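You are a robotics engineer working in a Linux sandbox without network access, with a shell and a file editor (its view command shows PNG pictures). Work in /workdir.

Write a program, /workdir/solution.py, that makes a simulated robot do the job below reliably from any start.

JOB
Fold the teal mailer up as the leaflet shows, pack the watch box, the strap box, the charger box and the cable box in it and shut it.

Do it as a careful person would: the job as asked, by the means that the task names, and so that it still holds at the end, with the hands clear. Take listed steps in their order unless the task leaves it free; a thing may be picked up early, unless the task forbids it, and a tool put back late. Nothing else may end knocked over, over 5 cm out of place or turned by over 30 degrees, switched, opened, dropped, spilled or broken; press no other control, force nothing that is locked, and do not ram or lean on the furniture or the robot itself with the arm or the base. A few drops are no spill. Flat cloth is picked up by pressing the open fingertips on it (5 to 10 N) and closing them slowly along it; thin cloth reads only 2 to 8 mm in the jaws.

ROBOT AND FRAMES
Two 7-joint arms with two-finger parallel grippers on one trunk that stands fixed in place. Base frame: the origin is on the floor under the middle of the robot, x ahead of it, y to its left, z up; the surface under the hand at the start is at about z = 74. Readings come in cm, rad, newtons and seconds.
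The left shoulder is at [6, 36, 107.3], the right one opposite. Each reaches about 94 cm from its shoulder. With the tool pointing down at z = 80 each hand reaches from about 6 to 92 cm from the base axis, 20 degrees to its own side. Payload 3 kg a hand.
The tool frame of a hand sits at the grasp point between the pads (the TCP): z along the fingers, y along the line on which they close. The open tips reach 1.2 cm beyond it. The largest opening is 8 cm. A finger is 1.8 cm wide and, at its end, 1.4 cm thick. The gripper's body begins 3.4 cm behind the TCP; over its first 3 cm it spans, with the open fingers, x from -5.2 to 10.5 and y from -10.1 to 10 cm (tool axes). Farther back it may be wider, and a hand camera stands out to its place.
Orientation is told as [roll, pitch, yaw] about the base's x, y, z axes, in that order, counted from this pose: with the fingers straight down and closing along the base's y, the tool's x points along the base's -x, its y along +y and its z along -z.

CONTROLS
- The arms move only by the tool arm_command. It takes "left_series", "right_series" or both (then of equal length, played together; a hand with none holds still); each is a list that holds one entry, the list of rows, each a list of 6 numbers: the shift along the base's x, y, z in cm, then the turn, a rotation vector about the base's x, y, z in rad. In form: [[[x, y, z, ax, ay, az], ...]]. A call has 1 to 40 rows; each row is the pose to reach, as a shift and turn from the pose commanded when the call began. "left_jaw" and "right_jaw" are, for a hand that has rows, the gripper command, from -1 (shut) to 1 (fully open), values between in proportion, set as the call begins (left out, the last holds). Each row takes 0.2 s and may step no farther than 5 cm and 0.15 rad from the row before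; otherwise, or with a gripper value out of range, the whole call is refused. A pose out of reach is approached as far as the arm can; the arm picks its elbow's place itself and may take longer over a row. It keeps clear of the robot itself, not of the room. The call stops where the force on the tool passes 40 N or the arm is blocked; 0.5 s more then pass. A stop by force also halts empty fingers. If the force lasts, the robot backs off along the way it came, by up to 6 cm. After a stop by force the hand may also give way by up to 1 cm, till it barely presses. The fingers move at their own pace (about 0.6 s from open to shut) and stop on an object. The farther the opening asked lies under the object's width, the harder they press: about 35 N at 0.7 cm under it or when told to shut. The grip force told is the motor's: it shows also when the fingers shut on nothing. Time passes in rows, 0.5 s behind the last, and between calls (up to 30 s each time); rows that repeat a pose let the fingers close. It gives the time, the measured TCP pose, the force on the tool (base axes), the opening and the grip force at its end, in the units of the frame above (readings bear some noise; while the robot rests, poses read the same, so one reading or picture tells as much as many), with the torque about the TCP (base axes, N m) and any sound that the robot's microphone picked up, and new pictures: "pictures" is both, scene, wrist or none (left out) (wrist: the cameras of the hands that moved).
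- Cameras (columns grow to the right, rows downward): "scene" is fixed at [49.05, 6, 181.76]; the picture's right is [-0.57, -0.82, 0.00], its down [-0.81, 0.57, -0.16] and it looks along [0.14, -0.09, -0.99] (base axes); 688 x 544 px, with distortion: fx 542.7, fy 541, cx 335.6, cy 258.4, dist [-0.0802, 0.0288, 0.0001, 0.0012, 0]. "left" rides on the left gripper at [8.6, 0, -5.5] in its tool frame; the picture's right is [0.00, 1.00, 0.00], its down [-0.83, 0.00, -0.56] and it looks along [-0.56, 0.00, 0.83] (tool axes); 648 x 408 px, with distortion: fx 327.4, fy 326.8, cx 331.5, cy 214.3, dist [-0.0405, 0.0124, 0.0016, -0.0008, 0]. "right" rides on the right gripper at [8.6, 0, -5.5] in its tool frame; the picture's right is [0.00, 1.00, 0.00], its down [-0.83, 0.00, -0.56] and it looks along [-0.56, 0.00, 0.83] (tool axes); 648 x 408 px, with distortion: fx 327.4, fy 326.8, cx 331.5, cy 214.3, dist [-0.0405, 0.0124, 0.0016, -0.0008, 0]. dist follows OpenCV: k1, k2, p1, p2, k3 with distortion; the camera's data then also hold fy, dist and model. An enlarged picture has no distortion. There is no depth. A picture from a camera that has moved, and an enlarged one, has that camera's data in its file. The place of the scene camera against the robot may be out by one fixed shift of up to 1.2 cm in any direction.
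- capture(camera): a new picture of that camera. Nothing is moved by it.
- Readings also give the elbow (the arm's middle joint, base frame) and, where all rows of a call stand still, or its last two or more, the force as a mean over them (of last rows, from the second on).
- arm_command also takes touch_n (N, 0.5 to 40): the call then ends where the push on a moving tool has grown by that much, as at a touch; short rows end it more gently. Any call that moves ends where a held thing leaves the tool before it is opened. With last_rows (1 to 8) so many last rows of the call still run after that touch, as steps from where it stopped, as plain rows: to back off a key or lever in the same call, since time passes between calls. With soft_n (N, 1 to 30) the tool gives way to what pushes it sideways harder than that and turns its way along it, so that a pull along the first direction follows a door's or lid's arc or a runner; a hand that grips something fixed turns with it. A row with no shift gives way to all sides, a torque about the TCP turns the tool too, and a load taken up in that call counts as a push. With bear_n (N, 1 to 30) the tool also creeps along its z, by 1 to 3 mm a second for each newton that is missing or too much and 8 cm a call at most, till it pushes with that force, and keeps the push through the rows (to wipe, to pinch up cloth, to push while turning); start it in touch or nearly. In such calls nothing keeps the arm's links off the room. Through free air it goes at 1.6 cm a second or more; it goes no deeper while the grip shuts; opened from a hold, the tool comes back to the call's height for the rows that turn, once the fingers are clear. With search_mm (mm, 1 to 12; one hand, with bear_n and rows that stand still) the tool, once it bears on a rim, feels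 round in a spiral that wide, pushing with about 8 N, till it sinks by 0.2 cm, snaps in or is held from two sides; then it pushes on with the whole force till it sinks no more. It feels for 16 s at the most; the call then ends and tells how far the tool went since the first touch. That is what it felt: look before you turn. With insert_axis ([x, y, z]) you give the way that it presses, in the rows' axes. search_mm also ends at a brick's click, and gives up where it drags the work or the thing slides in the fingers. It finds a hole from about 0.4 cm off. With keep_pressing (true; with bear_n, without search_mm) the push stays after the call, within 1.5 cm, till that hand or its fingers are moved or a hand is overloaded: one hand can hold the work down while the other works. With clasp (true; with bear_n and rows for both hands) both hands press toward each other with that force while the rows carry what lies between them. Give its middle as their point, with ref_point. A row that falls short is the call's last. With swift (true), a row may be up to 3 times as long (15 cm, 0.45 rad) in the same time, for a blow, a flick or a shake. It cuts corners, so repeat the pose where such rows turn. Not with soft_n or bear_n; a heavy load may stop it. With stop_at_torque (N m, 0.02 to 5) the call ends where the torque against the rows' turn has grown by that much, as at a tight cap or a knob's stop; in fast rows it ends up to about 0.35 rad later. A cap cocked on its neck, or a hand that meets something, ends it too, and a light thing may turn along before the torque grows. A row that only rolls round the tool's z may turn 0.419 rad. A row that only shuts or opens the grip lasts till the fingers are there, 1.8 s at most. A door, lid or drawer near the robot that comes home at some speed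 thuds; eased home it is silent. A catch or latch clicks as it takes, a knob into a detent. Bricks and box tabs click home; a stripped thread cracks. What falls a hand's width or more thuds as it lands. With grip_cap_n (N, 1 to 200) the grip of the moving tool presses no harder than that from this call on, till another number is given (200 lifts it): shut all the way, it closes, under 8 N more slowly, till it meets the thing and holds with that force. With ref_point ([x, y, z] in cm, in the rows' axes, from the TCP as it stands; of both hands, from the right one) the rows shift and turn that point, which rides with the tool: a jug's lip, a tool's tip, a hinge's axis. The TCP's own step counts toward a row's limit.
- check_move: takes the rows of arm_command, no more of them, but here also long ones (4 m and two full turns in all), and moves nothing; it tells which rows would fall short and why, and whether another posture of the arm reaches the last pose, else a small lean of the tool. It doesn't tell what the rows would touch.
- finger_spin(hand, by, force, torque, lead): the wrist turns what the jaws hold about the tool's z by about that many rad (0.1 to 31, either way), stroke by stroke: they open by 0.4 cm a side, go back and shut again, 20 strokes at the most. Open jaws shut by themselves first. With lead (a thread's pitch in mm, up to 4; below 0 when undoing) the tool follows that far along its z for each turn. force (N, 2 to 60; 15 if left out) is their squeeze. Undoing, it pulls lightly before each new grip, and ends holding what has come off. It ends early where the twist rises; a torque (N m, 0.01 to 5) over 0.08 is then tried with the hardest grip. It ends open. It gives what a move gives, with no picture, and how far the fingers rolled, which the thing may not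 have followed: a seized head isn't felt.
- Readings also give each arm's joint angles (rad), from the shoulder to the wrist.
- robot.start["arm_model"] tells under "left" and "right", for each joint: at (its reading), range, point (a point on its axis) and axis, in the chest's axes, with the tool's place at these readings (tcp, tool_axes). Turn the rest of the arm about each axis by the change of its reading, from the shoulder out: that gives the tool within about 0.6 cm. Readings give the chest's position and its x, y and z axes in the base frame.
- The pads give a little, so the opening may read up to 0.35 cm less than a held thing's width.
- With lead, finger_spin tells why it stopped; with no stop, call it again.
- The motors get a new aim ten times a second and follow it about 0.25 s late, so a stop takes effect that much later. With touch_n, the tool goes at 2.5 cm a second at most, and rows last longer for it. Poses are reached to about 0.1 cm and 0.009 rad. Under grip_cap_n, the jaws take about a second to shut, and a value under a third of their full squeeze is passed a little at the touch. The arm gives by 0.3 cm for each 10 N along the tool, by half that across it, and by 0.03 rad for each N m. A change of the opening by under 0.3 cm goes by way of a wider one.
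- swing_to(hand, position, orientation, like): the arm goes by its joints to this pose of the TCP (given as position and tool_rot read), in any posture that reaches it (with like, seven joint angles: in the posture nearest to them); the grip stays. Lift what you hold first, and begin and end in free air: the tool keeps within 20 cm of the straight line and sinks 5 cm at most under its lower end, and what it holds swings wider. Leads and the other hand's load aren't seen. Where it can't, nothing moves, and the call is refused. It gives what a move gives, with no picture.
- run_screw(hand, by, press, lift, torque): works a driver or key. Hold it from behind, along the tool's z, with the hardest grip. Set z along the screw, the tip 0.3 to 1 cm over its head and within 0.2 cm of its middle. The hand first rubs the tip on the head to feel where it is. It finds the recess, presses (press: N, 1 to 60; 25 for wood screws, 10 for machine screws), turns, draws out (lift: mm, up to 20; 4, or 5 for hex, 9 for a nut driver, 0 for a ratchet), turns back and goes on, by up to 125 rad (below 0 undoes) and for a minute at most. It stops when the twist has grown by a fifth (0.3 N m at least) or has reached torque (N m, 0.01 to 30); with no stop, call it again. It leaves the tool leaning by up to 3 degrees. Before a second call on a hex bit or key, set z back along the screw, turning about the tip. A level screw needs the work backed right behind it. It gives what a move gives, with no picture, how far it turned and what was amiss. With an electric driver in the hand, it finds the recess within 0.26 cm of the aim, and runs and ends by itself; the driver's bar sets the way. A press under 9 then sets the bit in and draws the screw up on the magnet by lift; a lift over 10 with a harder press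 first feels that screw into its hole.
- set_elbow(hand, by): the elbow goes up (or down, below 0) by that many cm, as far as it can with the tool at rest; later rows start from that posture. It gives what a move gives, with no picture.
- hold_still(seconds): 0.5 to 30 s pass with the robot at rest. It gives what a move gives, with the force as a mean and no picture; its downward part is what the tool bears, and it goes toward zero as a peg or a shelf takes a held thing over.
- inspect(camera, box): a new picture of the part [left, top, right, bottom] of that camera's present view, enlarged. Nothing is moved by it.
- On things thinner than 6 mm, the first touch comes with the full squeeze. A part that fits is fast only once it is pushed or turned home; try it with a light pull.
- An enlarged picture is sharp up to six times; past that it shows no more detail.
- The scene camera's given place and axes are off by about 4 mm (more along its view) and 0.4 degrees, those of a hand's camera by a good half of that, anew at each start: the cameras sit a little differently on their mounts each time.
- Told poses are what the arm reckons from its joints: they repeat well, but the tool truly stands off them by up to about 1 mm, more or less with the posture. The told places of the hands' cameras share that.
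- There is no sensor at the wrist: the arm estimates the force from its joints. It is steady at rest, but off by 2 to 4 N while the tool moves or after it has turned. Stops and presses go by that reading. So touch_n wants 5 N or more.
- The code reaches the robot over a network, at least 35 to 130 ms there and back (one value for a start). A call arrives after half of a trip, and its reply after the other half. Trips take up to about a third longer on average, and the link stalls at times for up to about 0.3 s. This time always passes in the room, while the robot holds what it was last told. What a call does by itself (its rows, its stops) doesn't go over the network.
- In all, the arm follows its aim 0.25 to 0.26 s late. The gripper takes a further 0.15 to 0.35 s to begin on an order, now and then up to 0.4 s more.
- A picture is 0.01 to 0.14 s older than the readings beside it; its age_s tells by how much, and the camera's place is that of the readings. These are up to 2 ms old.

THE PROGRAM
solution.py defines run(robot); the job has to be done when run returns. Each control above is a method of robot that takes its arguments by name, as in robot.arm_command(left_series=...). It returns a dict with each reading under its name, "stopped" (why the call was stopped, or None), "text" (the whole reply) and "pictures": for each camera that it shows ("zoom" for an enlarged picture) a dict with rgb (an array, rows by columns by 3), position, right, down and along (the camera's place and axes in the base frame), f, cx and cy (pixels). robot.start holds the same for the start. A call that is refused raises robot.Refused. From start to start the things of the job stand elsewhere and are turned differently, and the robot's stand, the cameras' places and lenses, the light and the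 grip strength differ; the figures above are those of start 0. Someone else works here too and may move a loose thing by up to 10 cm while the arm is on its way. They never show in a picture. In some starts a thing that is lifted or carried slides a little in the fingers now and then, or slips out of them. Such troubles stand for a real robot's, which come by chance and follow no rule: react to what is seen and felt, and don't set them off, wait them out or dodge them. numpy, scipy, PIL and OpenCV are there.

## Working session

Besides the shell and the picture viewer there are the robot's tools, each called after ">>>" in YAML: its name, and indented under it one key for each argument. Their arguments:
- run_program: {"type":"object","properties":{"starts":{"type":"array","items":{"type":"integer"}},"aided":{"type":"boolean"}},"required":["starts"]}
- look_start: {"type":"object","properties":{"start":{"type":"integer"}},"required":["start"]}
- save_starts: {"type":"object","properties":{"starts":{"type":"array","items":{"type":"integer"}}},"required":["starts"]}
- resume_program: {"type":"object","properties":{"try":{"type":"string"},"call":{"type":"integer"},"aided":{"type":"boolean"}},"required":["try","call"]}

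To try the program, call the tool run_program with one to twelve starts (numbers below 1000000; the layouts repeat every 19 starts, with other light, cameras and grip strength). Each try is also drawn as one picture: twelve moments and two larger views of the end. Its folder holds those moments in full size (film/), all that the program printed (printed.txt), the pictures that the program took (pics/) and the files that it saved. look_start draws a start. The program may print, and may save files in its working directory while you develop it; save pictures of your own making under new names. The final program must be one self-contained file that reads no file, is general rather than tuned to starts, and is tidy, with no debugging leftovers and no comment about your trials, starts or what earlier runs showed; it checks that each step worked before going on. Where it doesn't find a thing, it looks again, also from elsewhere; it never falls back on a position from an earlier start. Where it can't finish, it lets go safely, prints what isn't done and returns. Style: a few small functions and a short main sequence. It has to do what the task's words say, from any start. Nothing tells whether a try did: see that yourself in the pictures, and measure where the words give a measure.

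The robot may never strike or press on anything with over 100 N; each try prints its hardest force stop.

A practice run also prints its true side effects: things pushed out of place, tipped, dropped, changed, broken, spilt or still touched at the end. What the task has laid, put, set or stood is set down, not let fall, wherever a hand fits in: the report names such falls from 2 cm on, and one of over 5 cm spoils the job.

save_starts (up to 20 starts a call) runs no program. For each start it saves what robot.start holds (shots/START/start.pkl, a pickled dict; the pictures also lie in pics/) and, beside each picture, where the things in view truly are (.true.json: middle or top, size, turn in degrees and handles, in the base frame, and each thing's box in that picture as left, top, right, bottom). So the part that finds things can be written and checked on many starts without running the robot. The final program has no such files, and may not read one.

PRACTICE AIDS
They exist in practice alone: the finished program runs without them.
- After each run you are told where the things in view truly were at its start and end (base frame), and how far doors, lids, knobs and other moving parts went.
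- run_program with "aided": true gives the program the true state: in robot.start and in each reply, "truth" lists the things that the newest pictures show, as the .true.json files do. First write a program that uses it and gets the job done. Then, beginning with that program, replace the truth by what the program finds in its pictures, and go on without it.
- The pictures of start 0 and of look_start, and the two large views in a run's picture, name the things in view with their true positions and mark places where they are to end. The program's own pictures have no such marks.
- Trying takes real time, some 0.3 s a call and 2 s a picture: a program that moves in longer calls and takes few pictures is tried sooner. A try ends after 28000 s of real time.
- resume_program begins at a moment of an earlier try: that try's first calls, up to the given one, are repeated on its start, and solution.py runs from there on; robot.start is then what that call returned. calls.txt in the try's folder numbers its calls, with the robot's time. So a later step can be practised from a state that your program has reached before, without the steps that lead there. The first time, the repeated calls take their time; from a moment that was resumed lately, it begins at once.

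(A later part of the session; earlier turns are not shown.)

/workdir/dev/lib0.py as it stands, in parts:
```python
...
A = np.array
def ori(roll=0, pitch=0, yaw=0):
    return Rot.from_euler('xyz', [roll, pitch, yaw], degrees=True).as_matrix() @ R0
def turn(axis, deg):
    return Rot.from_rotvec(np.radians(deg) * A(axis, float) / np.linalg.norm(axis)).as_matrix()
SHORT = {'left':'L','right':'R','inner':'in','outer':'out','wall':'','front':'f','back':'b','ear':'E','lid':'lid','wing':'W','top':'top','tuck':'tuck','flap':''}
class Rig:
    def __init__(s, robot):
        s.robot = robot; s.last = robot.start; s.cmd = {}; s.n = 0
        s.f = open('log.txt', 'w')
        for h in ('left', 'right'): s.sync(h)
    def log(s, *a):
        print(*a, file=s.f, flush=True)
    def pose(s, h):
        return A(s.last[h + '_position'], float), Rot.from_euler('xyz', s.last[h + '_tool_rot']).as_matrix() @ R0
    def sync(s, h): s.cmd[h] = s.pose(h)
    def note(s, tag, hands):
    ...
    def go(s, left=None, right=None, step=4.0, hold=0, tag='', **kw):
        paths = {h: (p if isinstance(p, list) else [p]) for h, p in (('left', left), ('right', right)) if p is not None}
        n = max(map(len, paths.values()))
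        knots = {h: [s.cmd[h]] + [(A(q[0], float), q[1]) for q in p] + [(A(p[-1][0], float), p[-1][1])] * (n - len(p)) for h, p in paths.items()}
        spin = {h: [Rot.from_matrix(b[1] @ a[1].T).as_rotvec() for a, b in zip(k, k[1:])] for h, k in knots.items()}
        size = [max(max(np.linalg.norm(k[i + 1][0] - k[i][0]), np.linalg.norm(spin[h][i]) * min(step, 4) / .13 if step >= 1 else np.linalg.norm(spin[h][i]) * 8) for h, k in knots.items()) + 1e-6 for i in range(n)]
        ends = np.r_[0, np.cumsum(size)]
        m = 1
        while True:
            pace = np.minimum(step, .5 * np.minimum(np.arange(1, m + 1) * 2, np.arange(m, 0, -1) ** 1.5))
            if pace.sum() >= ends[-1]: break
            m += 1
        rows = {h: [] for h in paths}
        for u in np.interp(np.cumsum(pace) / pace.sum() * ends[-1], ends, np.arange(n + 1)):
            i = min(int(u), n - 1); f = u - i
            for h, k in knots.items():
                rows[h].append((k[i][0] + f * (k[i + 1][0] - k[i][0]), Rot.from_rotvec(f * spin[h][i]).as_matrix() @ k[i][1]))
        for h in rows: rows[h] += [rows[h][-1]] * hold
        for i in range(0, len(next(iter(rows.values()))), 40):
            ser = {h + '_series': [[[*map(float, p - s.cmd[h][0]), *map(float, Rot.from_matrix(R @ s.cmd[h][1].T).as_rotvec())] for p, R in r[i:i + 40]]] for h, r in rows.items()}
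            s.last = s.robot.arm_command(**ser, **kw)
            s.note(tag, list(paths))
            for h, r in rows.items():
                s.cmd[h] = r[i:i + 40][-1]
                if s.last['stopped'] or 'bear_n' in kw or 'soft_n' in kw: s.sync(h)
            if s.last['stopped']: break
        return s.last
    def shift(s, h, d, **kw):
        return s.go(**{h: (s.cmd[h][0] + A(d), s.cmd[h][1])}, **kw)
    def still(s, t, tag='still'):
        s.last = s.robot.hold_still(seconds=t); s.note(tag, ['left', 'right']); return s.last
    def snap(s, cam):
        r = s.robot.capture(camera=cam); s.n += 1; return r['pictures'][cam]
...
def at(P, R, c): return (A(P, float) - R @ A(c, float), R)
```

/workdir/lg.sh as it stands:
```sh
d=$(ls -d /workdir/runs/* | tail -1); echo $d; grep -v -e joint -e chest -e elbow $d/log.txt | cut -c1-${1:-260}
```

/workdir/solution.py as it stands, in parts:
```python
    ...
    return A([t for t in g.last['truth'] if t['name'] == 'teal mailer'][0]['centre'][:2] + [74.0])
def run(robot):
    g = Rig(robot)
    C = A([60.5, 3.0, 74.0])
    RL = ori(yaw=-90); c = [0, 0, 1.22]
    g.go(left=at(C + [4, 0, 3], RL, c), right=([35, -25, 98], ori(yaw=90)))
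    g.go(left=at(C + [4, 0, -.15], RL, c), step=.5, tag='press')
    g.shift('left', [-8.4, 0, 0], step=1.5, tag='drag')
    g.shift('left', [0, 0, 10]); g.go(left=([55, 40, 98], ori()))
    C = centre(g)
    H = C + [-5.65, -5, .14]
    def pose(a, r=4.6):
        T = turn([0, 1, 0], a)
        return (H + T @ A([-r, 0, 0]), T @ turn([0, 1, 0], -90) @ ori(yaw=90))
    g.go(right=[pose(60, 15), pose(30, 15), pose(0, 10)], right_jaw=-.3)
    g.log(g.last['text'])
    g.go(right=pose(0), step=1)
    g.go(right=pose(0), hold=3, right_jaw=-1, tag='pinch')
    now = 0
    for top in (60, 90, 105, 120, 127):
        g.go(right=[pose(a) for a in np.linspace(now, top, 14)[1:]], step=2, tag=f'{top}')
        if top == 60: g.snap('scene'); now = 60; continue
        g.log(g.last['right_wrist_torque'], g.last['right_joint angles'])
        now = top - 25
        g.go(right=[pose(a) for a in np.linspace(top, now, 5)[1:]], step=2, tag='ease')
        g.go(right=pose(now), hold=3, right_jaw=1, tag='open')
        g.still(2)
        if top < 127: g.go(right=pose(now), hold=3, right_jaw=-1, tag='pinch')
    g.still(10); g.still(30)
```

```bash
cd /workdir; sh lg.sh | grep -v -e '^left' -e '^right_[ptfwg]' | sed 's/L p=.* R p=/R p=/'
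```

```text
/workdir/runs/014_start0
#1  t=3.8 R p=[35.0, -25.03, 98.03] F=[2.3, 2.0, -0.7] w=7.99 r=[-0.1, 0.1, 89.7] ||  M=60.5,3.0,-90
#2 press t=5.9 L p=[64.57, 2.95, 75.53] F=[0.1, 4.8, 9.6] w=7.97 r=[0.0, 0.1, -90.0] ||  M=60.6,3.0,-90
#3 drag t=7.7 L p=[57.98, 2.99, 75.53] F=[-0.8, 2.9, 0.3] w=7.99 r=[0.0, 0.1, -90.0] STOP:stopped in row 7 (left hand): the force on the tool passed its limit at 40 N (the readings are from after the  ||  M=58.5,2.9,-90
#4  t=9.5 L p=[58.01, 2.98, 85.52] F=[0.8, 3.8, -1.4] w=7.99 r=[0.0, 0.1, -90.0] ||  M=58.5,2.9,-90
#5  t=13.3 L p=[54.97, 39.95, 97.99] F=[-1.4, -0.2, 0.4] w=7.99 r=[0.1, -0.2, -0.1] ||  M=58.5,2.9,-90
#6  t=17.3 R p=[42.22, -2.11, 75.6] F=[-0.5, 0.9, 2.7] w=2.81 r=[-84.2, 0.0, 90.1] |right hand out of reach, approached as far as the arm can: row 17 (row 17: the arm would meet the robot's body; short by 0.7 cm and 0.052 rad) ||  M=58.5,2.9,-90
time: 17.3
right hand out of reach, approached as far as the arm can: row 17 (row 17: the arm would meet the robot's body; short by 0.7 cm and 0.052 rad)
stops so far: 1, the hardest at 40 N
#7  t=18.6 R p=[43.0, -2.13, 75.56] F=[-3.8, 0.1, 4.8] w=2.98 r=[-82.8, 0.6, 89.9] STOP:stopped in row 4 (right hand): the force on the tool passed its limit at 48 N (the readings are from after the ||  M=58.5,2.9,-90
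#8 pinch t=19.8 R p=[42.91, -2.16, 75.07] F=[-1.7, 1.1, 1.1] w=0.98 r=[-84.1, 0.7, 90.1] STOP:stopped in row 3 (right hand): the force on the tool passed its limit at 50 N (the readings are from after the ||  M=58.5,2.9,-90
#9 60 t=20.9 R p=[42.89, -2.22, 74.91] F=[-5.7, -0.2, 5.5] w=0.0 r=[-83.8, 0.9, 89.9] STOP:stopped in row 3 (right hand): the force on the tool passed its limit at 42 N (the readings are from after the ||  M=58.5,2.9,-90
#11 90 t=22.3 R p=[43.36, -2.19, 75.48] F=[-3.7, 3.6, 2.7] w=0.22 r=[-64.4, 1.3, 90.5] STOP:stopped in row 4 (right hand): the force on the tool passed its limit at 49 N (the readings are from after the ||  M=58.5,2.9,-90
[0.61, 0.45, 0.0] [0.565, 0.642, 0.372, 2.389, -2.182, 1.211, 1.276]
#12 ease t=23.8 R p=[44.69, -2.25, 76.15] F=[2.7, 3.0, 3.7] w=0.6 r=[-43.8, 1.1, 91.4] STOP:stopped in row 5 (right hand): the force on the tool passed its limit at 40 N (the readings are from after the ||  M=58.5,2.9,-90
#13 open t=24.7 R p=[46.62, -2.17, 78.28] F=[-0.1, 2.2, 2.9] w=6.6 r=[-44.2, 0.6, 90.7] STOP:stopped in row 2 (right hand): the force on the tool passed its limit at 51 N (the readings are from after the ||  M=58.5,2.9,-90
#14 still t=27.3 R p=[46.19, -2.11, 77.8] F=[-0.5, 1.8, 1.3] w=4.56 r=[-44.1, 0.7, 90.7] ||  M=58.5,2.9,-90
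#15 pinch t=29.7 R p=[50.51, -2.06, 77.78] F=[0.9, 1.6, -0.2] w=0.0 r=[-25.2, 0.2, 90.4] ||  M=58.5,2.9,-90
#16 105 t=31.6 R p=[53.64, -2.07, 78.09] F=[1.6, 1.9, -0.6] w=0.0 r=[14.8, -0.3, 90.3] ||  M=58.5,2.9,-90
[0.01, 0.19, 0.1] [-0.126, 0.869, 0.759, 1.861, -0.557, 0.908, -0.665]
#17 ease t=33.2 R p=[51.7, -2.11, 78.15] F=[1.4, 0.4, -0.5] w=0.0 r=[-10.0, -0.1, 90.0] ||  M=58.5,2.9,-90
#18 open t=35.2 R p=[51.67, -2.08, 78.17] F=[0.6, 0.7, -0.7] w=7.99 r=[-10.0, -0.1, 90.0] ||  M=58.5,2.9,-90
#19 still t=37.8 R p=[51.67, -2.08, 78.17] F=[0.8, 1.0, -0.5] w=7.99 r=[-10.1, -0.1, 90.0] ||  M=58.5,2.9,-90
#20 pinch t=40.0 R p=[51.67, -2.08, 78.17] F=[0.9, 1.6, -0.1] w=0.0 r=[-10.1, -0.1, 90.0] ||  M=58.5,2.9,-90
#21 120 t=41.9 R p=[54.76, -2.09, 77.62] F=[2.3, 0.6, -1.5] w=0.0 r=[30.0, -0.2, 90.2] ||  M=58.5,2.9,-90
[0.1, 0.42, 0.0] [-0.098, 1.035, 0.778, 1.588, -0.412, 1.234, -0.796]
#22 ease t=43.5 R p=[52.85, -2.0, 78.24] F=[1.0, 1.3, -0.7] w=0.0 r=[5.0, -0.1, 90.0] ||  M=58.5,2.9,-90
#23 open t=45.9 R p=[52.87, -2.0, 78.24] F=[0.8, 1.4, 0.1] w=7.97 r=[5.1, -0.1, 90.2] ||  M=58.5,2.9,-90
#24 still t=48.5 R p=[52.87, -2.0, 78.24] F=[0.8, 1.4, 0.3] w=7.97 r=[5.1, -0.1, 90.2] ||  M=58.5,2.9,-90
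#25 pinch t=50.4 R p=[52.87, -2.0, 78.24] F=[1.0, 1.4, 0.3] w=0.0 r=[5.1, -0.1, 90.2] ||  M=58.5,2.9,-90
#26 127 t=52.2 R p=[55.18, -2.06, 77.29] F=[0.4, 2.4, -0.5] w=0.0 r=[36.9, -0.3, 90.2] ||  M=58.5,2.9,-90
[0.06, 0.1, 0.03] [-0.054, 1.108, 0.756, 1.44, -0.344, 1.384, -0.846]
#27 ease t=53.8 R p=[53.4, -2.01, 78.1] F=[3.5, 1.5, -0.6] w=0.0 r=[12.0, 0.0, 90.3] ||  M=58.5,2.9,-90
#28 open t=56.0 R p=[53.43, -2.04, 78.1] F=[3.3, 1.7, 0.3] w=7.97 r=[12.1, 0.0, 90.3] ||  M=58.5,2.9,-90
#29 still t=58.5 R p=[53.43, -2.04, 78.1] F=[3.2, 1.6, 0.5] w=7.97 r=[12.1, -0.1, 90.3] ||  M=58.5,2.9,-90
#30 still t=69.1 R p=[53.43, -2.04, 78.1] F=[2.9, 1.7, 0.1] w=7.97 r=[12.1, -0.1, 90.3] ||  M=58.5,2.9,-90
#31 still t=99.7 R p=[53.43, -2.04, 78.1] F=[4.0, 0.2, -0.1] w=7.97 r=[12.1, -0.1, 90.3] ||  M=58.5,2.9,-90
```

```bash
cd /workdir
python3 - <<'EOF'
s=open('dev/lib0.py').read()
s=s.replace("            if s.last['stopped']: break\n","            if s.last['stopped'] and 'touch_n' not in kw and s.strict: raise Halt\n            if s.last['stopped']: break\n")
s=s.replace("class Rig:\n","class Halt(Exception): pass\nclass Rig:\n    strict = True\n")
s+='''
def run(robot):
    g = Rig(robot)
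    try: main(g)
    except Halt: g.log('HALT')
def centre(g):
    return A([t for t in g.last['truth'] if t['name'] == 'teal mailer'][0]['centre'][:2] + [74.0])
'''
open('dev/lib0.py','w').write(s)
EOF
cat > dev/e2.py <<'EOF'
def main(g):
    g.strict = False
    C = A([60.5, 3.0, 74.0])
    def test(name, P, R, c, jaw, z):
        g.go(left=at(P + [0, 0, 2], R, c), left_jaw=jaw, tag=name)
        g.go(left=at(P + [0, 0, z - .7], R, c), step=.4, tag='press')
        for d in (1.5, -3, 1.5):
            g.shift('left', [0, d, 0], step=.15, tag='drag')
            if g.last['stopped']: break
        g.shift('left', [0, 0, 3])
    test('table', A([80., 22, 74]), ori(), [0, 0, 1.22], -1, 0)
    test('card flat', C + [1, 0, 0], ori(), [0, 0, 1.22], -1, .28)
    test('card lean', C + [1, 0, 0], ori(pitch=20), [-.9, 0, 1.22], -1, .28)
    test('card roll', C + [1, 0, 0], ori(roll=-15), [0, 1.4, 1.22], -1, .28)
EOF
cat dev/lib0.py dev/e2.py > solution.py
```

```text
(no output)
```

>>> run_program:
  starts: [0]
  aided: true

```text
start 0: the program ran to its end; ended at 55 s after 22 calls; force stops 2, the hardest at 40 N; side effects: none; picture: runs/015_start0/film.png
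truly, at the start (base frame, cm): teal mailer middle [60.5, 3.0, 74.1], turned -90.0 degrees; watch box middle [68.0, 39.3, 74.9], turned 104.0 degrees; teal mailer inside top [60.9, 3.0, 74.3], turned -90.0 degrees; strap box middle [69.9, 27.1, 74.8], turned 104.0 degrees; charger box middle [76.2, -34.9, 74.9], turned -120.0 degrees; cable box middle [55.4, -30.4, 74.8], turned 123.0 degrees; teal mailer left inner wall middle [60.5, 21.7, 74.1], turned to 0.0 degrees (shut 90.0, open 0.0); teal mailer left wall top middle [60.5, 18.5, 74.1], turned to 0.0 degrees (shut 90.0, open 0.0); teal mailer left outer wall middle [60.5, 15.3, 74.1], turned to -0.0 degrees (shut 90.0, open 0.0); teal mailer left back ear middle [68.9, 14.5, 74.1], turned to 0.0 degrees (shut 90.0, open 0.0); teal mailer right inner wall middle [60.5, -15.7, 74.1], turned to 0.0 degrees (shut 90.0, open 0.0); teal mailer left front ear middle [52.1, 14.5, 74.1], turned to -0.0 degrees (shut 90.0, open 0.0); teal mailer right wall top middle [60.5, -12.5, 74.1], turned to 0.0 degrees (shut 90.0, open 0.0); teal mailer right front ear middle [52.1, -8.5, 74.1], turned to -0.0 degrees (shut 90.0, open 0.0); teal mailer left lid wing middle [77.5, 13.3, 74.1], turned to 0.0 degrees (shut 90.0, open 0.0); teal mailer right outer wall middle [60.5, -9.3, 74.1], turned to -0.0 degrees (shut 90.0, open 0.0)
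truly, at the end (base frame, cm): teal mailer middle [61.3, 3.0, 74.2], turned -90.0 degrees; watch box middle [68.0, 39.3, 74.9], turned 104.0 degrees; teal mailer inside top [61.7, 3.0, 74.3], turned -90.0 degrees; strap box middle [69.9, 27.1, 74.8], turned 104.0 degrees; charger box middle [76.2, -34.9, 74.9], turned -120.0 degrees; cable box middle [55.4, -30.4, 74.8], turned 123.0 degrees; teal mailer back wall middle [69.8, 3.0, 74.2], turned to 0.0 degrees (shut 90.0, open 0.0); teal mailer front wall middle [52.7, 3.0, 74.2], turned to 0.3 degrees (shut 90.0, open 0.0); teal mailer right outer wall middle [61.2, -9.3, 74.2], turned to 0.3 degrees (shut 90.0, open 0.0); teal mailer right back ear middle [69.6, -8.5, 74.2], turned to 0.3 degrees (shut 90.0, open 0.0); teal mailer left outer wall middle [61.3, 15.3, 74.2], turned to 0.0 degrees (shut 90.0, open 0.0); teal mailer right front ear middle [52.8, -8.4, 74.2], turned to 0.0 degrees (shut 90.0, open 0.0); teal mailer right wall top middle [61.2, -12.5, 74.2], turned to 0.0 degrees (shut 90.0, open 0.0); teal mailer left back ear middle [69.7, 14.5, 74.2], turned to 0.0 degrees (shut 90.0, open 0.0); teal mailer left front ear middle [52.9, 14.5, 74.2], turned to -0.0 degrees (shut 90.0, open 0.0); teal mailer left wall top middle [61.3, 18.5, 74.2], turned to 0.0 degrees (shut 90.0, open 0.0)
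truly, parts that move: teal mailer left inner wall turns from 90 (shut) to 0 (open) degrees: 0 at the start, 0 to 0 on the way, 0 at the end; teal mailer left wall top turns from 90 (shut) to 0 (open) degrees: 0 at the start, 0 to 0 on the way, 0 at the end; teal mailer left outer wall turns from 90 (shut) to 0 (open) degrees: -0 at the start, -0 to -0 on the way, 0 at the end; teal mailer left back ear turns from 90 (shut) to 0 (open) degrees: 0 at the start, 0 to 0 on the way, 0 at the end; teal mailer right inner wall turns from 90 (shut) to 0 (open) degrees: 0 at the start, 0 to 0 on the way, 0 at the end; teal mailer left front ear turns from 90 (shut) to 0 (open) degrees: -0 at the start, -0 to -0 on the way, -0 at the end; teal mailer right wall top turns from 90 (shut) to 0 (open) degrees: 0 at the start, 0 to 0 on the way, 0 at the end; teal mailer right front ear turns from 90 (shut) to 0 (open) degrees: -0 at the start, -0 to -0 on the way, 0 at the end
```

```bash
cd /workdir; sh lg.sh | sed 's/ w=.*r=\[[^]]*\]//'
```

```text
/workdir/runs/015_start0
#1 table t=2.8 L p=[79.95, 21.96, 77.16] F=[-2.2, 1.8, 0.1] ||  M=60.5,3.0,-90
#2 press t=4.8 L p=[80.04, 21.97, 75.22] F=[-10.1, 3.5, 13.5] ||  M=60.5,3.0,-90
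#3 drag t=7.5 L p=[80.1, 22.76, 75.22] F=[-3.3, -11.4, 11.9] ||  M=60.5,3.0,-90
#4 drag t=12.3 L p=[80.23, 21.17, 75.23] F=[-3.2, 12.6, 10.8] ||  M=60.5,3.0,-90
#5 drag t=15.1 L p=[80.18, 21.34, 75.22] F=[0.0, -9.1, 11.2] ||  M=60.5,3.0,-90
#6  t=16.5 L p=[80.0, 22.0, 77.52] F=[-2.6, 0.1, -1.0] ||  M=60.5,3.0,-90
#7 card flat t=19.2 L p=[61.48, 2.95, 77.21] F=[-1.4, 2.3, 1.4] ||  M=60.5,3.0,-90
#8 press t=21.2 L p=[61.54, 2.91, 75.5] F=[-7.3, 4.3, 14.8] ||  M=60.6,3.0,-90
#9 drag t=24.0 L p=[61.58, 4.1, 75.51] F=[-4.4, -5.0, 11.6] ||  M=60.6,3.8,-90
#10 drag t=25.7 L p=[61.73, 3.98, 75.54] F=[-3.1, 1.7, 0.5] STOP:stopped in row 6 (left hand): the force on the tool passed its limit at 40 N (the readings are from after the  ||  M=60.7,3.7,-90
#11  t=27.1 L p=[61.71, 3.98, 78.47] F=[-2.4, 1.5, -1.6] ||  M=60.7,3.7,-90
#12 card lean t=29.1 L p=[61.06, 3.03, 77.4] F=[-1.8, 0.7, 0.3] ||  M=60.7,3.7,-90
#13 press t=31.1 L p=[61.18, 2.97, 75.72] F=[-8.1, 5.7, 16.2] ||  M=60.8,3.6,-90
#14 drag t=33.8 L p=[61.27, 4.11, 75.73] F=[-0.9, -5.2, 12.7] ||  M=60.9,4.4,-91
#15 drag t=37.8 L p=[61.44, 2.5, 75.75] F=[-2.1, 1.7, 2.9] STOP:stopped in row 17 (left hand): the force on the tool passed its limit at 40 N (the readings are from after the ||  M=61.0,3.2,-90
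#16  t=39.1 L p=[61.46, 2.5, 78.75] F=[-0.5, 0.5, -1.4] ||  M=61.0,3.2,-90
#17 card roll t=41.1 L p=[61.51, 1.99, 77.56] F=[-2.3, 1.6, 1.5] ||  M=61.0,3.2,-90
#18 press t=43.1 L p=[61.61, 1.92, 75.72] F=[-4.5, 1.9, 12.9] ||  M=61.1,3.2,-90
#19 drag t=45.9 L p=[61.6, 3.2, 75.7] F=[-2.3, -3.1, 12.0] ||  M=61.1,4.0,-91
#20 drag t=50.6 L p=[61.75, 0.66, 75.73] F=[-2.7, 6.3, 13.0] ||  M=61.4,2.1,-90
#21 drag t=53.4 L p=[61.61, 1.62, 75.72] F=[-0.7, -3.8, 12.5] ||  M=61.3,2.8,-90
#22  t=54.8 L p=[61.5, 1.98, 78.13] F=[-0.8, 0.3, 0.7] ||  M=61.3,3.0,-90
```

```bash
cd /workdir
cat > dev/e2.py <<'EOF'
def main(g):
    C = A([60.5, 3.0, 74.0])
    RR = ori(); cR = [-.9, 0, 1.22]
    g.go(right=at(C + [-11.0, -3, .12], RR, cR), step=.3, tag='edge')
    kw = dict(bear_n=12, insert_axis=[1, 0, 0])
    g.shift('right', [0, 0, 0], hold=2, tag='bear', **kw)
    rows = [[5.8 * (1 - np.cos(t)) + .2 * min(1, t / .3), 0, 5.8 * np.sin(t) * .9, 0, 0, 0] for t in np.radians([8, 22, 38, 52, 64])]
    g.last = g.robot.arm_command(right_series=[rows]); g.note('quick', ['right']); g.sync('right')
    C = centre(g)
    def arc(a):
        t = np.radians(a)
        if a <= 90:
            return at(C + [-5.65 - 5.8 * np.cos(t) - .14 * np.sin(t), -3, max(.2, .1 + 5.8 * np.sin(t) - .14 * np.cos(t) - 1.5)], RR, cR)
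        return at(C + [-5.65 - 4.4 * np.cos(t) - .14 * np.sin(t), -3, .14 + 4.4 * np.sin(t) - .14 * np.cos(t)], RR, cR)
    if [t for t in g.last['truth'] if t['name'].endswith('front wall')][0]['now'] < 20: return
    g.go(right=[arc(a) for a in (60, 50, 40, 30, 20, 10)], step=1, tag='back'); g.still(3)
    for top in (90, 105, 120, 135, 150, 165):
        if top == 135: g.shift('left',[0,0,3]); g.shift('left',[8,0,0]); g.shift('left',[0,0,-3],step=.5)
        g.go(right=[arc(a) for a in range(20, top + 1, 5)], step=.8, tag=f'{top}')
        g.go(right=[arc(a) for a in range(top, 19, -10)], step=1, tag='back')
        g.still(3)
    g.still(10); g.still(30)
EOF
cat dev/lib0.py dev/e2.py > solution.py
```

```text
(no output)
```

>>> resume_program:
  try: "008_start0"
  call: 3
  aided: true

```text
start 0: the program ran to its end; ended at 10 s after 2 calls; force stops 1, the hardest at 40 N; side effects: post box is still touched; post box lid is still touched; picture: runs/016_start0/film.png
truly, at the start (base frame, cm): teal mailer middle [60.5, 3.0, 74.1], turned -90.0 degrees; watch box middle [68.0, 39.3, 74.9], turned 104.0 degrees; teal mailer inside top [60.9, 3.0, 74.3], turned -90.0 degrees; strap box middle [69.9, 27.1, 74.8], turned 104.0 degrees; charger box middle [76.2, -34.9, 74.9], turned -120.0 degrees; cable box middle [55.4, -30.4, 74.8], turned 123.0 degrees; teal mailer left inner wall middle [60.5, 21.7, 74.1], turned to 0.0 degrees (shut 90.0, open 0.0); teal mailer left wall top middle [60.5, 18.5, 74.1], turned to 0.0 degrees (shut 90.0, open 0.0); teal mailer left outer wall middle [60.5, 15.3, 74.1], turned to -0.0 degrees (shut 90.0, open 0.0); teal mailer left back ear middle [68.9, 14.5, 74.1], turned to 0.0 degrees (shut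 90.0, open 0.0); teal mailer right inner wall middle [60.5, -15.7, 74.1], turned to 0.0 degrees (shut 90.0, open 0.0); teal mailer left front ear middle [52.1, 14.5, 74.1], turned to -0.0 degrees (shut 90.0, open 0.0); teal mailer right wall top middle [60.5, -12.5, 74.1], turned to 0.0 degrees (shut 90.0, open 0.0); teal mailer right front ear middle [52.1, -8.5, 74.1], turned to -0.0 degrees (shut 90.0, open 0.0); teal mailer left lid wing middle [77.5, 13.3, 74.1], turned to 0.0 degrees (shut 90.0, open 0.0); teal mailer right outer wall middle [60.5, -9.3, 74.1], turned to -0.0 degrees (shut 90.0, open 0.0)
truly, at the end (base frame, cm): teal mailer middle [60.9, 3.0, 74.2], turned -90.0 degrees; watch box middle [68.0, 39.3, 74.9], turned 104.0 degrees; teal mailer inside top [61.3, 3.0, 74.3], turned -90.0 degrees; strap box middle [69.9, 27.1, 74.8], turned 104.0 degrees; charger box middle [76.2, -34.9, 74.9], turned -120.0 degrees; cable box middle [55.4, -30.4, 74.8], turned 123.0 degrees; teal mailer front wall middle [52.4, 2.9, 74.2], turned to -0.0 degrees (shut 90.0, open 0.0); teal mailer left back ear middle [69.2, 14.5, 74.2], turned to 0.1 degrees (shut 90.0, open 0.0); teal mailer back wall middle [69.4, 3.1, 74.1], turned to -0.0 degrees (shut 90.0, open 0.0); teal mailer right front ear middle [52.5, -8.5, 74.2], turned to 0.0 degrees (shut 90.0, open 0.0); teal mailer left lid wing middle [77.8, 13.4, 74.2], turned to 0.1 degrees (shut 90.0, open 0.0); teal mailer left outer wall middle [60.8, 15.2, 74.2], turned to 0.0 degrees (shut 90.0, open 0.0); teal mailer lid middle [77.8, 3.1, 74.1], turned to 0.0 degrees (shut 90.0, open 0.0); teal mailer left wall top middle [60.8, 18.5, 74.2], turned to -0.0 degrees (shut 90.0, open 0.0); teal mailer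 left front ear middle [52.4, 14.4, 74.2], turned to 0.0 degrees (shut 90.0, open 0.0); teal mailer left inner wall middle [60.7, 21.7, 74.2], turned to -0.0 degrees (shut 90.0, open 0.0)
truly, parts that move: teal mailer left inner wall turns from 90 (shut) to 0 (open) degrees: 0 at the start, 0 to 0 on the way, -0 at the end; teal mailer left wall top turns from 90 (shut) to 0 (open) degrees: 0 at the start, 0 to 0 on the way, -0 at the end; teal mailer left outer wall turns from 90 (shut) to 0 (open) degrees: -0 at the start, -0 to -0 on the way, 0 at the end; teal mailer left back ear turns from 90 (shut) to 0 (open) degrees: 0 at the start, 0 to 0.1 on the way, 0.1 at the end; teal mailer right inner wall turns from 90 (shut) to 0 (open) degrees: 0 at the start, 0 to 0 on the way, 0 at the end; teal mailer left front ear turns from 90 (shut) to 0 (open) degrees: -0 at the start, -0 to -0 on the way, 0 at the end; teal mailer right wall top turns from 90 (shut) to 0 (open) degrees: 0 at the start, 0 to 0 on the way, 0 at the end; teal mailer right front ear turns from 90 (shut) to 0 (open) degrees: -0 at the start, -0 to -0 on the way, 0 at the end
```

```bash
cd /workdir; sh lg.sh | sed 's/ w=.*r=\[[^]]*\]//'
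```

```text
/workdir/runs/016_start0
#1 edge t=8.9 R p=[48.37, -0.04, 75.3] F=[-6.0, -0.7, 0.1] ||  M=60.7,3.0,-90
#2 bear t=10.0 R p=[48.51, -0.04, 75.28] F=[-2.1, 0.4, -0.4] STOP:stopped in row 3 (left hand): the force on the tool passed its limit at 40 N (the readings are from after the  ||  M=60.9,3.0,-90
HALT
```

```bash
cd /workdir; ls; cat dev/lib0.py; ls dev runs 2>/dev/null
```

```text
dev
lg.sh
mont.py
pics
runs
shots
solution.py
start0
tools.py
view
import numpy as np, json, cv2
from scipy.spatial.transform import Rotation as Rot
R0 = np.diag([-1., 1., -1.])
A = np.array
def ori(roll=0, pitch=0, yaw=0):
    return Rot.from_euler('xyz', [roll, pitch, yaw], degrees=True).as_matrix() @ R0
def turn(axis, deg):
    return Rot.from_rotvec(np.radians(deg) * A(axis, float) / np.linalg.norm(axis)).as_matrix()
SHORT = {'left':'L','right':'R','inner':'in','outer':'out','wall':'','front':'f','back':'b','ear':'E','lid':'lid','wing':'W','top':'top','tuck':'tuck','flap':''}
class Halt(Exception): pass
class Rig:
    strict = True
    def __init__(s, robot):
        s.robot = robot; s.last = robot.start; s.cmd = {}; s.n = 0
        s.f = open('log.txt', 'w')
        for h in ('left', 'right'): s.sync(h)
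    def log(s, *a):
        print(*a, file=s.f, flush=True)
    def pose(s, h):
        return A(s.last[h + '_position'], float), Rot.from_euler('xyz', s.last[h + '_tool_rot']).as_matrix() @ R0
    def sync(s, h): s.cmd[h] = s.pose(h)
    def note(s, tag, hands):
        r = s.last; s.n += 1
        t = f"#{s.n} {tag} t={r.get('time')}"
        for h in hands:
            t += f" {h[0].upper()} p={r[h+'_position']} F={r[h+'_force']} w={r[h+'_width']} r={np.round(np.degrees(r[h+'_tool_rot']),1).tolist()}"
        if r.get('stopped'): t += ' STOP:' + str(r['stopped'])[:110]
        for l in r['text'].split('\n'):
            if 'sound' in l or 'short' in l or 'heard' in l: t += ' |' + l[:160]
        tr = r.get('truth') or []
        t += ' || ' + ' '.join(''.join(SHORT.get(w, w) for w in x['name'].split()[2:]) + f"={x['now']:.0f}" for x in tr if 'now' in x and abs(x['now']) > .6)
        for x in tr:
            if x['name'] == 'teal mailer': t += f" M={x["centre"][0]},{x["centre"][1]},{x["yaw"]:.0f}" + (f" tilt{x["tilt"]}" if x["tilt"] else "") + f""
        s.log(t)
    def go(s, left=None, right=None, step=4.0, hold=0, tag='', **kw):
        paths = {h: (p if isinstance(p, list) else [p]) for h, p in (('left', left), ('right', right)) if p is not None}
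        n = max(map(len, paths.values()))
        knots = {h: [s.cmd[h]] + [(A(q[0], float), q[1]) for q in p] + [(A(p[-1][0], float), p[-1][1])] * (n - len(p)) for h, p in paths.items()}
        spin = {h: [Rot.from_matrix(b[1] @ a[1].T).as_rotvec() for a, b in zip(k, k[1:])] for h, k in knots.items()}
        size = [max(max(np.linalg.norm(k[i + 1][0] - k[i][0]), np.linalg.norm(spin[h][i]) * min(step, 4) / .13 if step >= 1 else np.linalg.norm(spin[h][i]) * 8) for h, k in knots.items()) + 1e-6 for i in range(n)]
        ends = np.r_[0, np.cumsum(size)]
        m = 1
        while True:
            pace = np.minimum(step, .5 * np.minimum(np.arange(1, m + 1) * 2, np.arange(m, 0, -1) ** 1.5))
            if pace.sum() >= ends[-1]: break
            m += 1
        rows = {h: [] for h in paths}
        for u in np.interp(np.cumsum(pace) / pace.sum() * ends[-1], ends, np.arange(n + 1)):
            i = min(int(u), n - 1); f = u - i
            for h, k in knots.items():
                rows[h].append((k[i][0] + f * (k[i + 1][0] - k[i][0]), Rot.from_rotvec(f * spin[h][i]).as_matrix() @ k[i][1]))
        for h in rows: rows[h] += [rows[h][-1]] * hold
        for i in range(0, len(next(iter(rows.values()))), 40):
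            ser = {h + '_series': [[[*map(float, p - s.cmd[h][0]), *map(float, Rot.from_matrix(R @ s.cmd[h][1].T).as_rotvec())] for p, R in r[i:i + 40]]] for h, r in rows.items()}
            s.last = s.robot.arm_command(**ser, **kw)
            s.note(tag, list(paths))
            for h, r in rows.items():
                s.cmd[h] = r[i:i + 40][-1]
                if s.last['stopped'] or 'bear_n' in kw or 'soft_n' in kw: s.sync(h)
            if s.last['stopped'] and 'touch_n' not in kw and s.strict: raise Halt
            if s.last['stopped']: break
        return s.last
    def shift(s, h, d, **kw):
        return s.go(**{h: (s.cmd[h][0] + A(d), s.cmd[h][1])}, **kw)
    def still(s, t, tag='still'):
        s.last = s.robot.hold_still(seconds=t); s.note(tag, ['left', 'right']); return s.last
    def snap(s, cam):
        r = s.robot.capture(camera=cam); s.n += 1; return r['pictures'][cam]
    def zoom(s, cam, box):
        r = s.robot.inspect(camera=cam, box=box); s.n += 1; return r['pictures']['zoom']

def at(P, R, c): return (A(P, float) - R @ A(c, float), R)

def run(robot):
    g = Rig(robot)
    try: main(g)
    except Halt: g.log('HALT')
def centre(g):
    return A([t for t in g.last['truth'] if t['name'] == 'teal mailer'][0]['centre'][:2] + [74.0])
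dev:
e1.py
e2.py
lib0.py

runs:
002_start0
003_start0
004_start0
005_start0
006_start0
007_start0
008_start0
009_start0
010_start0
011_start0
012_start0
013_start0
014_start0
015_start0
016_start0
```

View /workdir/start0/pics/000_scene.png

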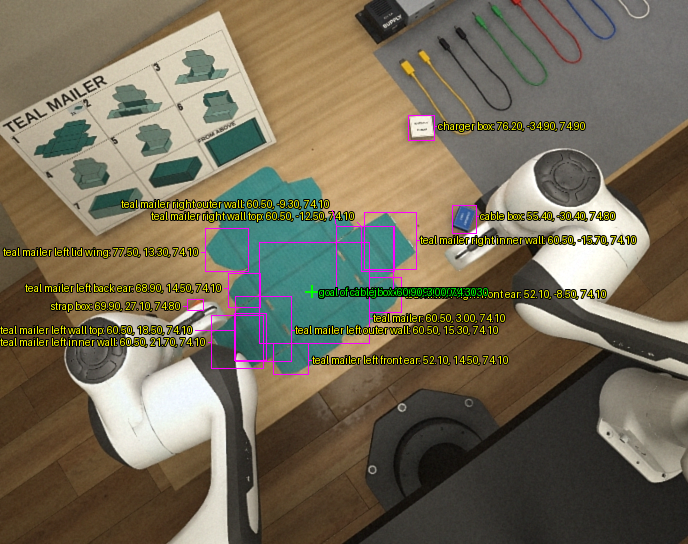

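```bash
cd /workdir; cat > dev/e2.py <<'EOF'

def main(g):
    C = centre(g); X, Y, Z = np.eye(3)
    RL = turn(X, -15) @ ori(yaw=-90); RR = ori(yaw=-90)
    toe = (0.9, 0, 1.22)
    g.go(left=at(C + [0, 2, 6], RL, (0.9, 0, 1.22)), right=at(C + [0, -22.3, 6], RR, toe), left_jaw=0.5, right_jaw=-1, tag='above')
    g.go(left=at(C + [0, 2, .6], RL, (0.9, 0, 1.22)), right=at(C + [0, -22.3, .5], RR, toe), tag='near')
    g.go(left=g.cmd['left'], hold=6, bear_n=15, keep_pressing=True, tag='hold')
    g.go(right=at(C + [0, -22.3, .03], RR, toe), step=.3, tag='down')
    g.go(right=at(C + [0, -21.38 + .3, .03], RR, toe), step=.3, tag='preload')
    for a, h, y in ((15, .55, .45), (30, 1.1, .65), (45, 1.7, 1.0), (45, 2.6, 2.0)):
        g.go(right=at(C + [0, -21.38 + y, h], turn(X, a) @ RR, toe), step=2, tag=f'roll{a}')
    g.snap('scene')
    def arc(psi, r=9.5):
        return at(C + [0, -9.3 - r * np.cos(np.radians(psi)), .14 + r * np.sin(np.radians(psi))], turn(X, 45) @ RR, toe)
    now = 20
    for top, back in ((30, 15), (45, 15), (60, 15), (90, 20), (120, 40), (140, 60)):
        g.go(right=[arc(p) for p in np.linspace(now, top, 8)], step=2, hold=3, tag=f'arc{top}')
        g.go(right=[arc(p) for p in np.linspace(top, back, 8)], step=2, hold=3, tag=f'back{back}')
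        now = back
    g.still(10); g.still(20)
    g.snap('scene')
EOF
cat dev/lib0.py dev/e2.py > solution.py; cat lg.sh
```

```text
d=$(ls -d /workdir/runs/* | tail -1); echo $d; grep -v -e joint -e chest -e elbow $d/log.txt | cut -c1-${1:-260}
```

>>> run_program:
  starts: [0]
  aided: true

```text
start 0: the program ran to its end; ended at 14 s after 8 calls; force stops 1, the hardest at 40 N; side effects: post box is still touched; picture: runs/017_start0/film.png
truly, at the start (base frame, cm): teal mailer middle [60.5, 3.0, 74.1], turned -90.0 degrees; watch box middle [68.0, 39.3, 74.9], turned 104.0 degrees; teal mailer inside top [60.9, 3.0, 74.3], turned -90.0 degrees; strap box middle [69.9, 27.1, 74.8], turned 104.0 degrees; charger box middle [76.2, -34.9, 74.9], turned -120.0 degrees; cable box middle [55.4, -30.4, 74.8], turned 123.0 degrees; teal mailer left inner wall middle [60.5, 21.7, 74.1], turned to 0.0 degrees (shut 90.0, open 0.0); teal mailer left wall top middle [60.5, 18.5, 74.1], turned to 0.0 degrees (shut 90.0, open 0.0); teal mailer left outer wall middle [60.5, 15.3, 74.1], turned to -0.0 degrees (shut 90.0, open 0.0); teal mailer left back ear middle [68.9, 14.5, 74.1], turned to 0.0 degrees (shut 90.0, open 0.0); teal mailer right inner wall middle [60.5, -15.7, 74.1], turned to 0.0 degrees (shut 90.0, open 0.0); teal mailer left front ear middle [52.1, 14.5, 74.1], turned to -0.0 degrees (shut 90.0, open 0.0); teal mailer right wall top middle [60.5, -12.5, 74.1], turned to 0.0 degrees (shut 90.0, open 0.0); teal mailer right front ear middle [52.1, -8.5, 74.1], turned to -0.0 degrees (shut 90.0, open 0.0); teal mailer left lid wing middle [77.5, 13.3, 74.1], turned to 0.0 degrees (shut 90.0, open 0.0); teal mailer right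 outer wall middle [60.5, -9.3, 74.1], turned to -0.0 degrees (shut 90.0, open 0.0)
truly, at the end (base frame, cm): teal mailer middle [60.6, 3.6, 74.1], turned -90.0 degrees; watch box middle [68.0, 39.3, 74.9], turned 104.0 degrees; teal mailer inside top [61.0, 3.6, 74.3], turned -90.0 degrees; strap box middle [69.9, 27.1, 74.8], turned 104.0 degrees; charger box middle [76.2, -34.9, 74.9], turned -120.0 degrees; teal mailer right inner wall middle [60.7, -15.1, 74.3], turned to 0.4 degrees (shut 90.0, open 0.0); teal mailer right wall top middle [60.7, -11.9, 74.2], turned to 0.3 degrees (shut 90.0, open 0.0); teal mailer front wall middle [52.1, 3.5, 74.2], turned to 0.1 degrees (shut 90.0, open 0.0); teal mailer back wall middle [69.2, 3.6, 74.2], turned to 0.0 degrees (shut 90.0, open 0.0); teal mailer right outer wall middle [60.7, -8.7, 74.2], turned to 0.4 degrees (shut 90.0, open 0.0); teal mailer left outer wall middle [60.6, 15.8, 74.2], turned to 0.1 degrees (shut 90.0, open 0.0); teal mailer left front ear middle [52.2, 15.0, 74.2], turned to 0.0 degrees (shut 90.0, open 0.0); teal mailer left back ear middle [69.1, 15.0, 74.2], turned to 0.0 degrees (shut 90.0, open 0.0); teal mailer right front ear middle [52.2, -7.9, 74.2], turned to 0.0 degrees (shut 90.0, open 0.0); teal mailer right back ear middle [69.1, -7.9, 74.2], turned to 0.0 degrees (shut 90.0, open 0.0); teal mailer left wall top middle [60.6, 19.0, 74.2], turned to -0.0 degrees (shut 90.0, open 0.0)
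truly, parts that move: teal mailer left inner wall turns from 90 (shut) to 0 (open) degrees: 0 at the start, 0 to 0 on the way, 0 at the end; teal mailer left wall top turns from 90 (shut) to 0 (open) degrees: 0 at the start, 0 to 0 on the way, -0 at the end; teal mailer left outer wall turns from 90 (shut) to 0 (open) degrees: -0 at the start, -0 to 0.1 on the way, 0.1 at the end; teal mailer left back ear turns from 90 (shut) to 0 (open) degrees: 0 at the start, 0 to 0 on the way, 0 at the end; teal mailer right inner wall turns from 90 (shut) to 0 (open) degrees: 0 at the start, 0 to 5.2 on the way, 0.4 at the end; teal mailer left front ear turns from 90 (shut) to 0 (open) degrees: -0 at the start, -0 to -0 on the way, 0 at the end; teal mailer right wall top turns from 90 (shut) to 0 (open) degrees: 0 at the start, 0 to 5 on the way, 0.3 at the end; teal mailer right front ear turns from 90 (shut) to 0 (open) degrees: -0 at the start, -0 to -0 on the way, 0 at the end
```

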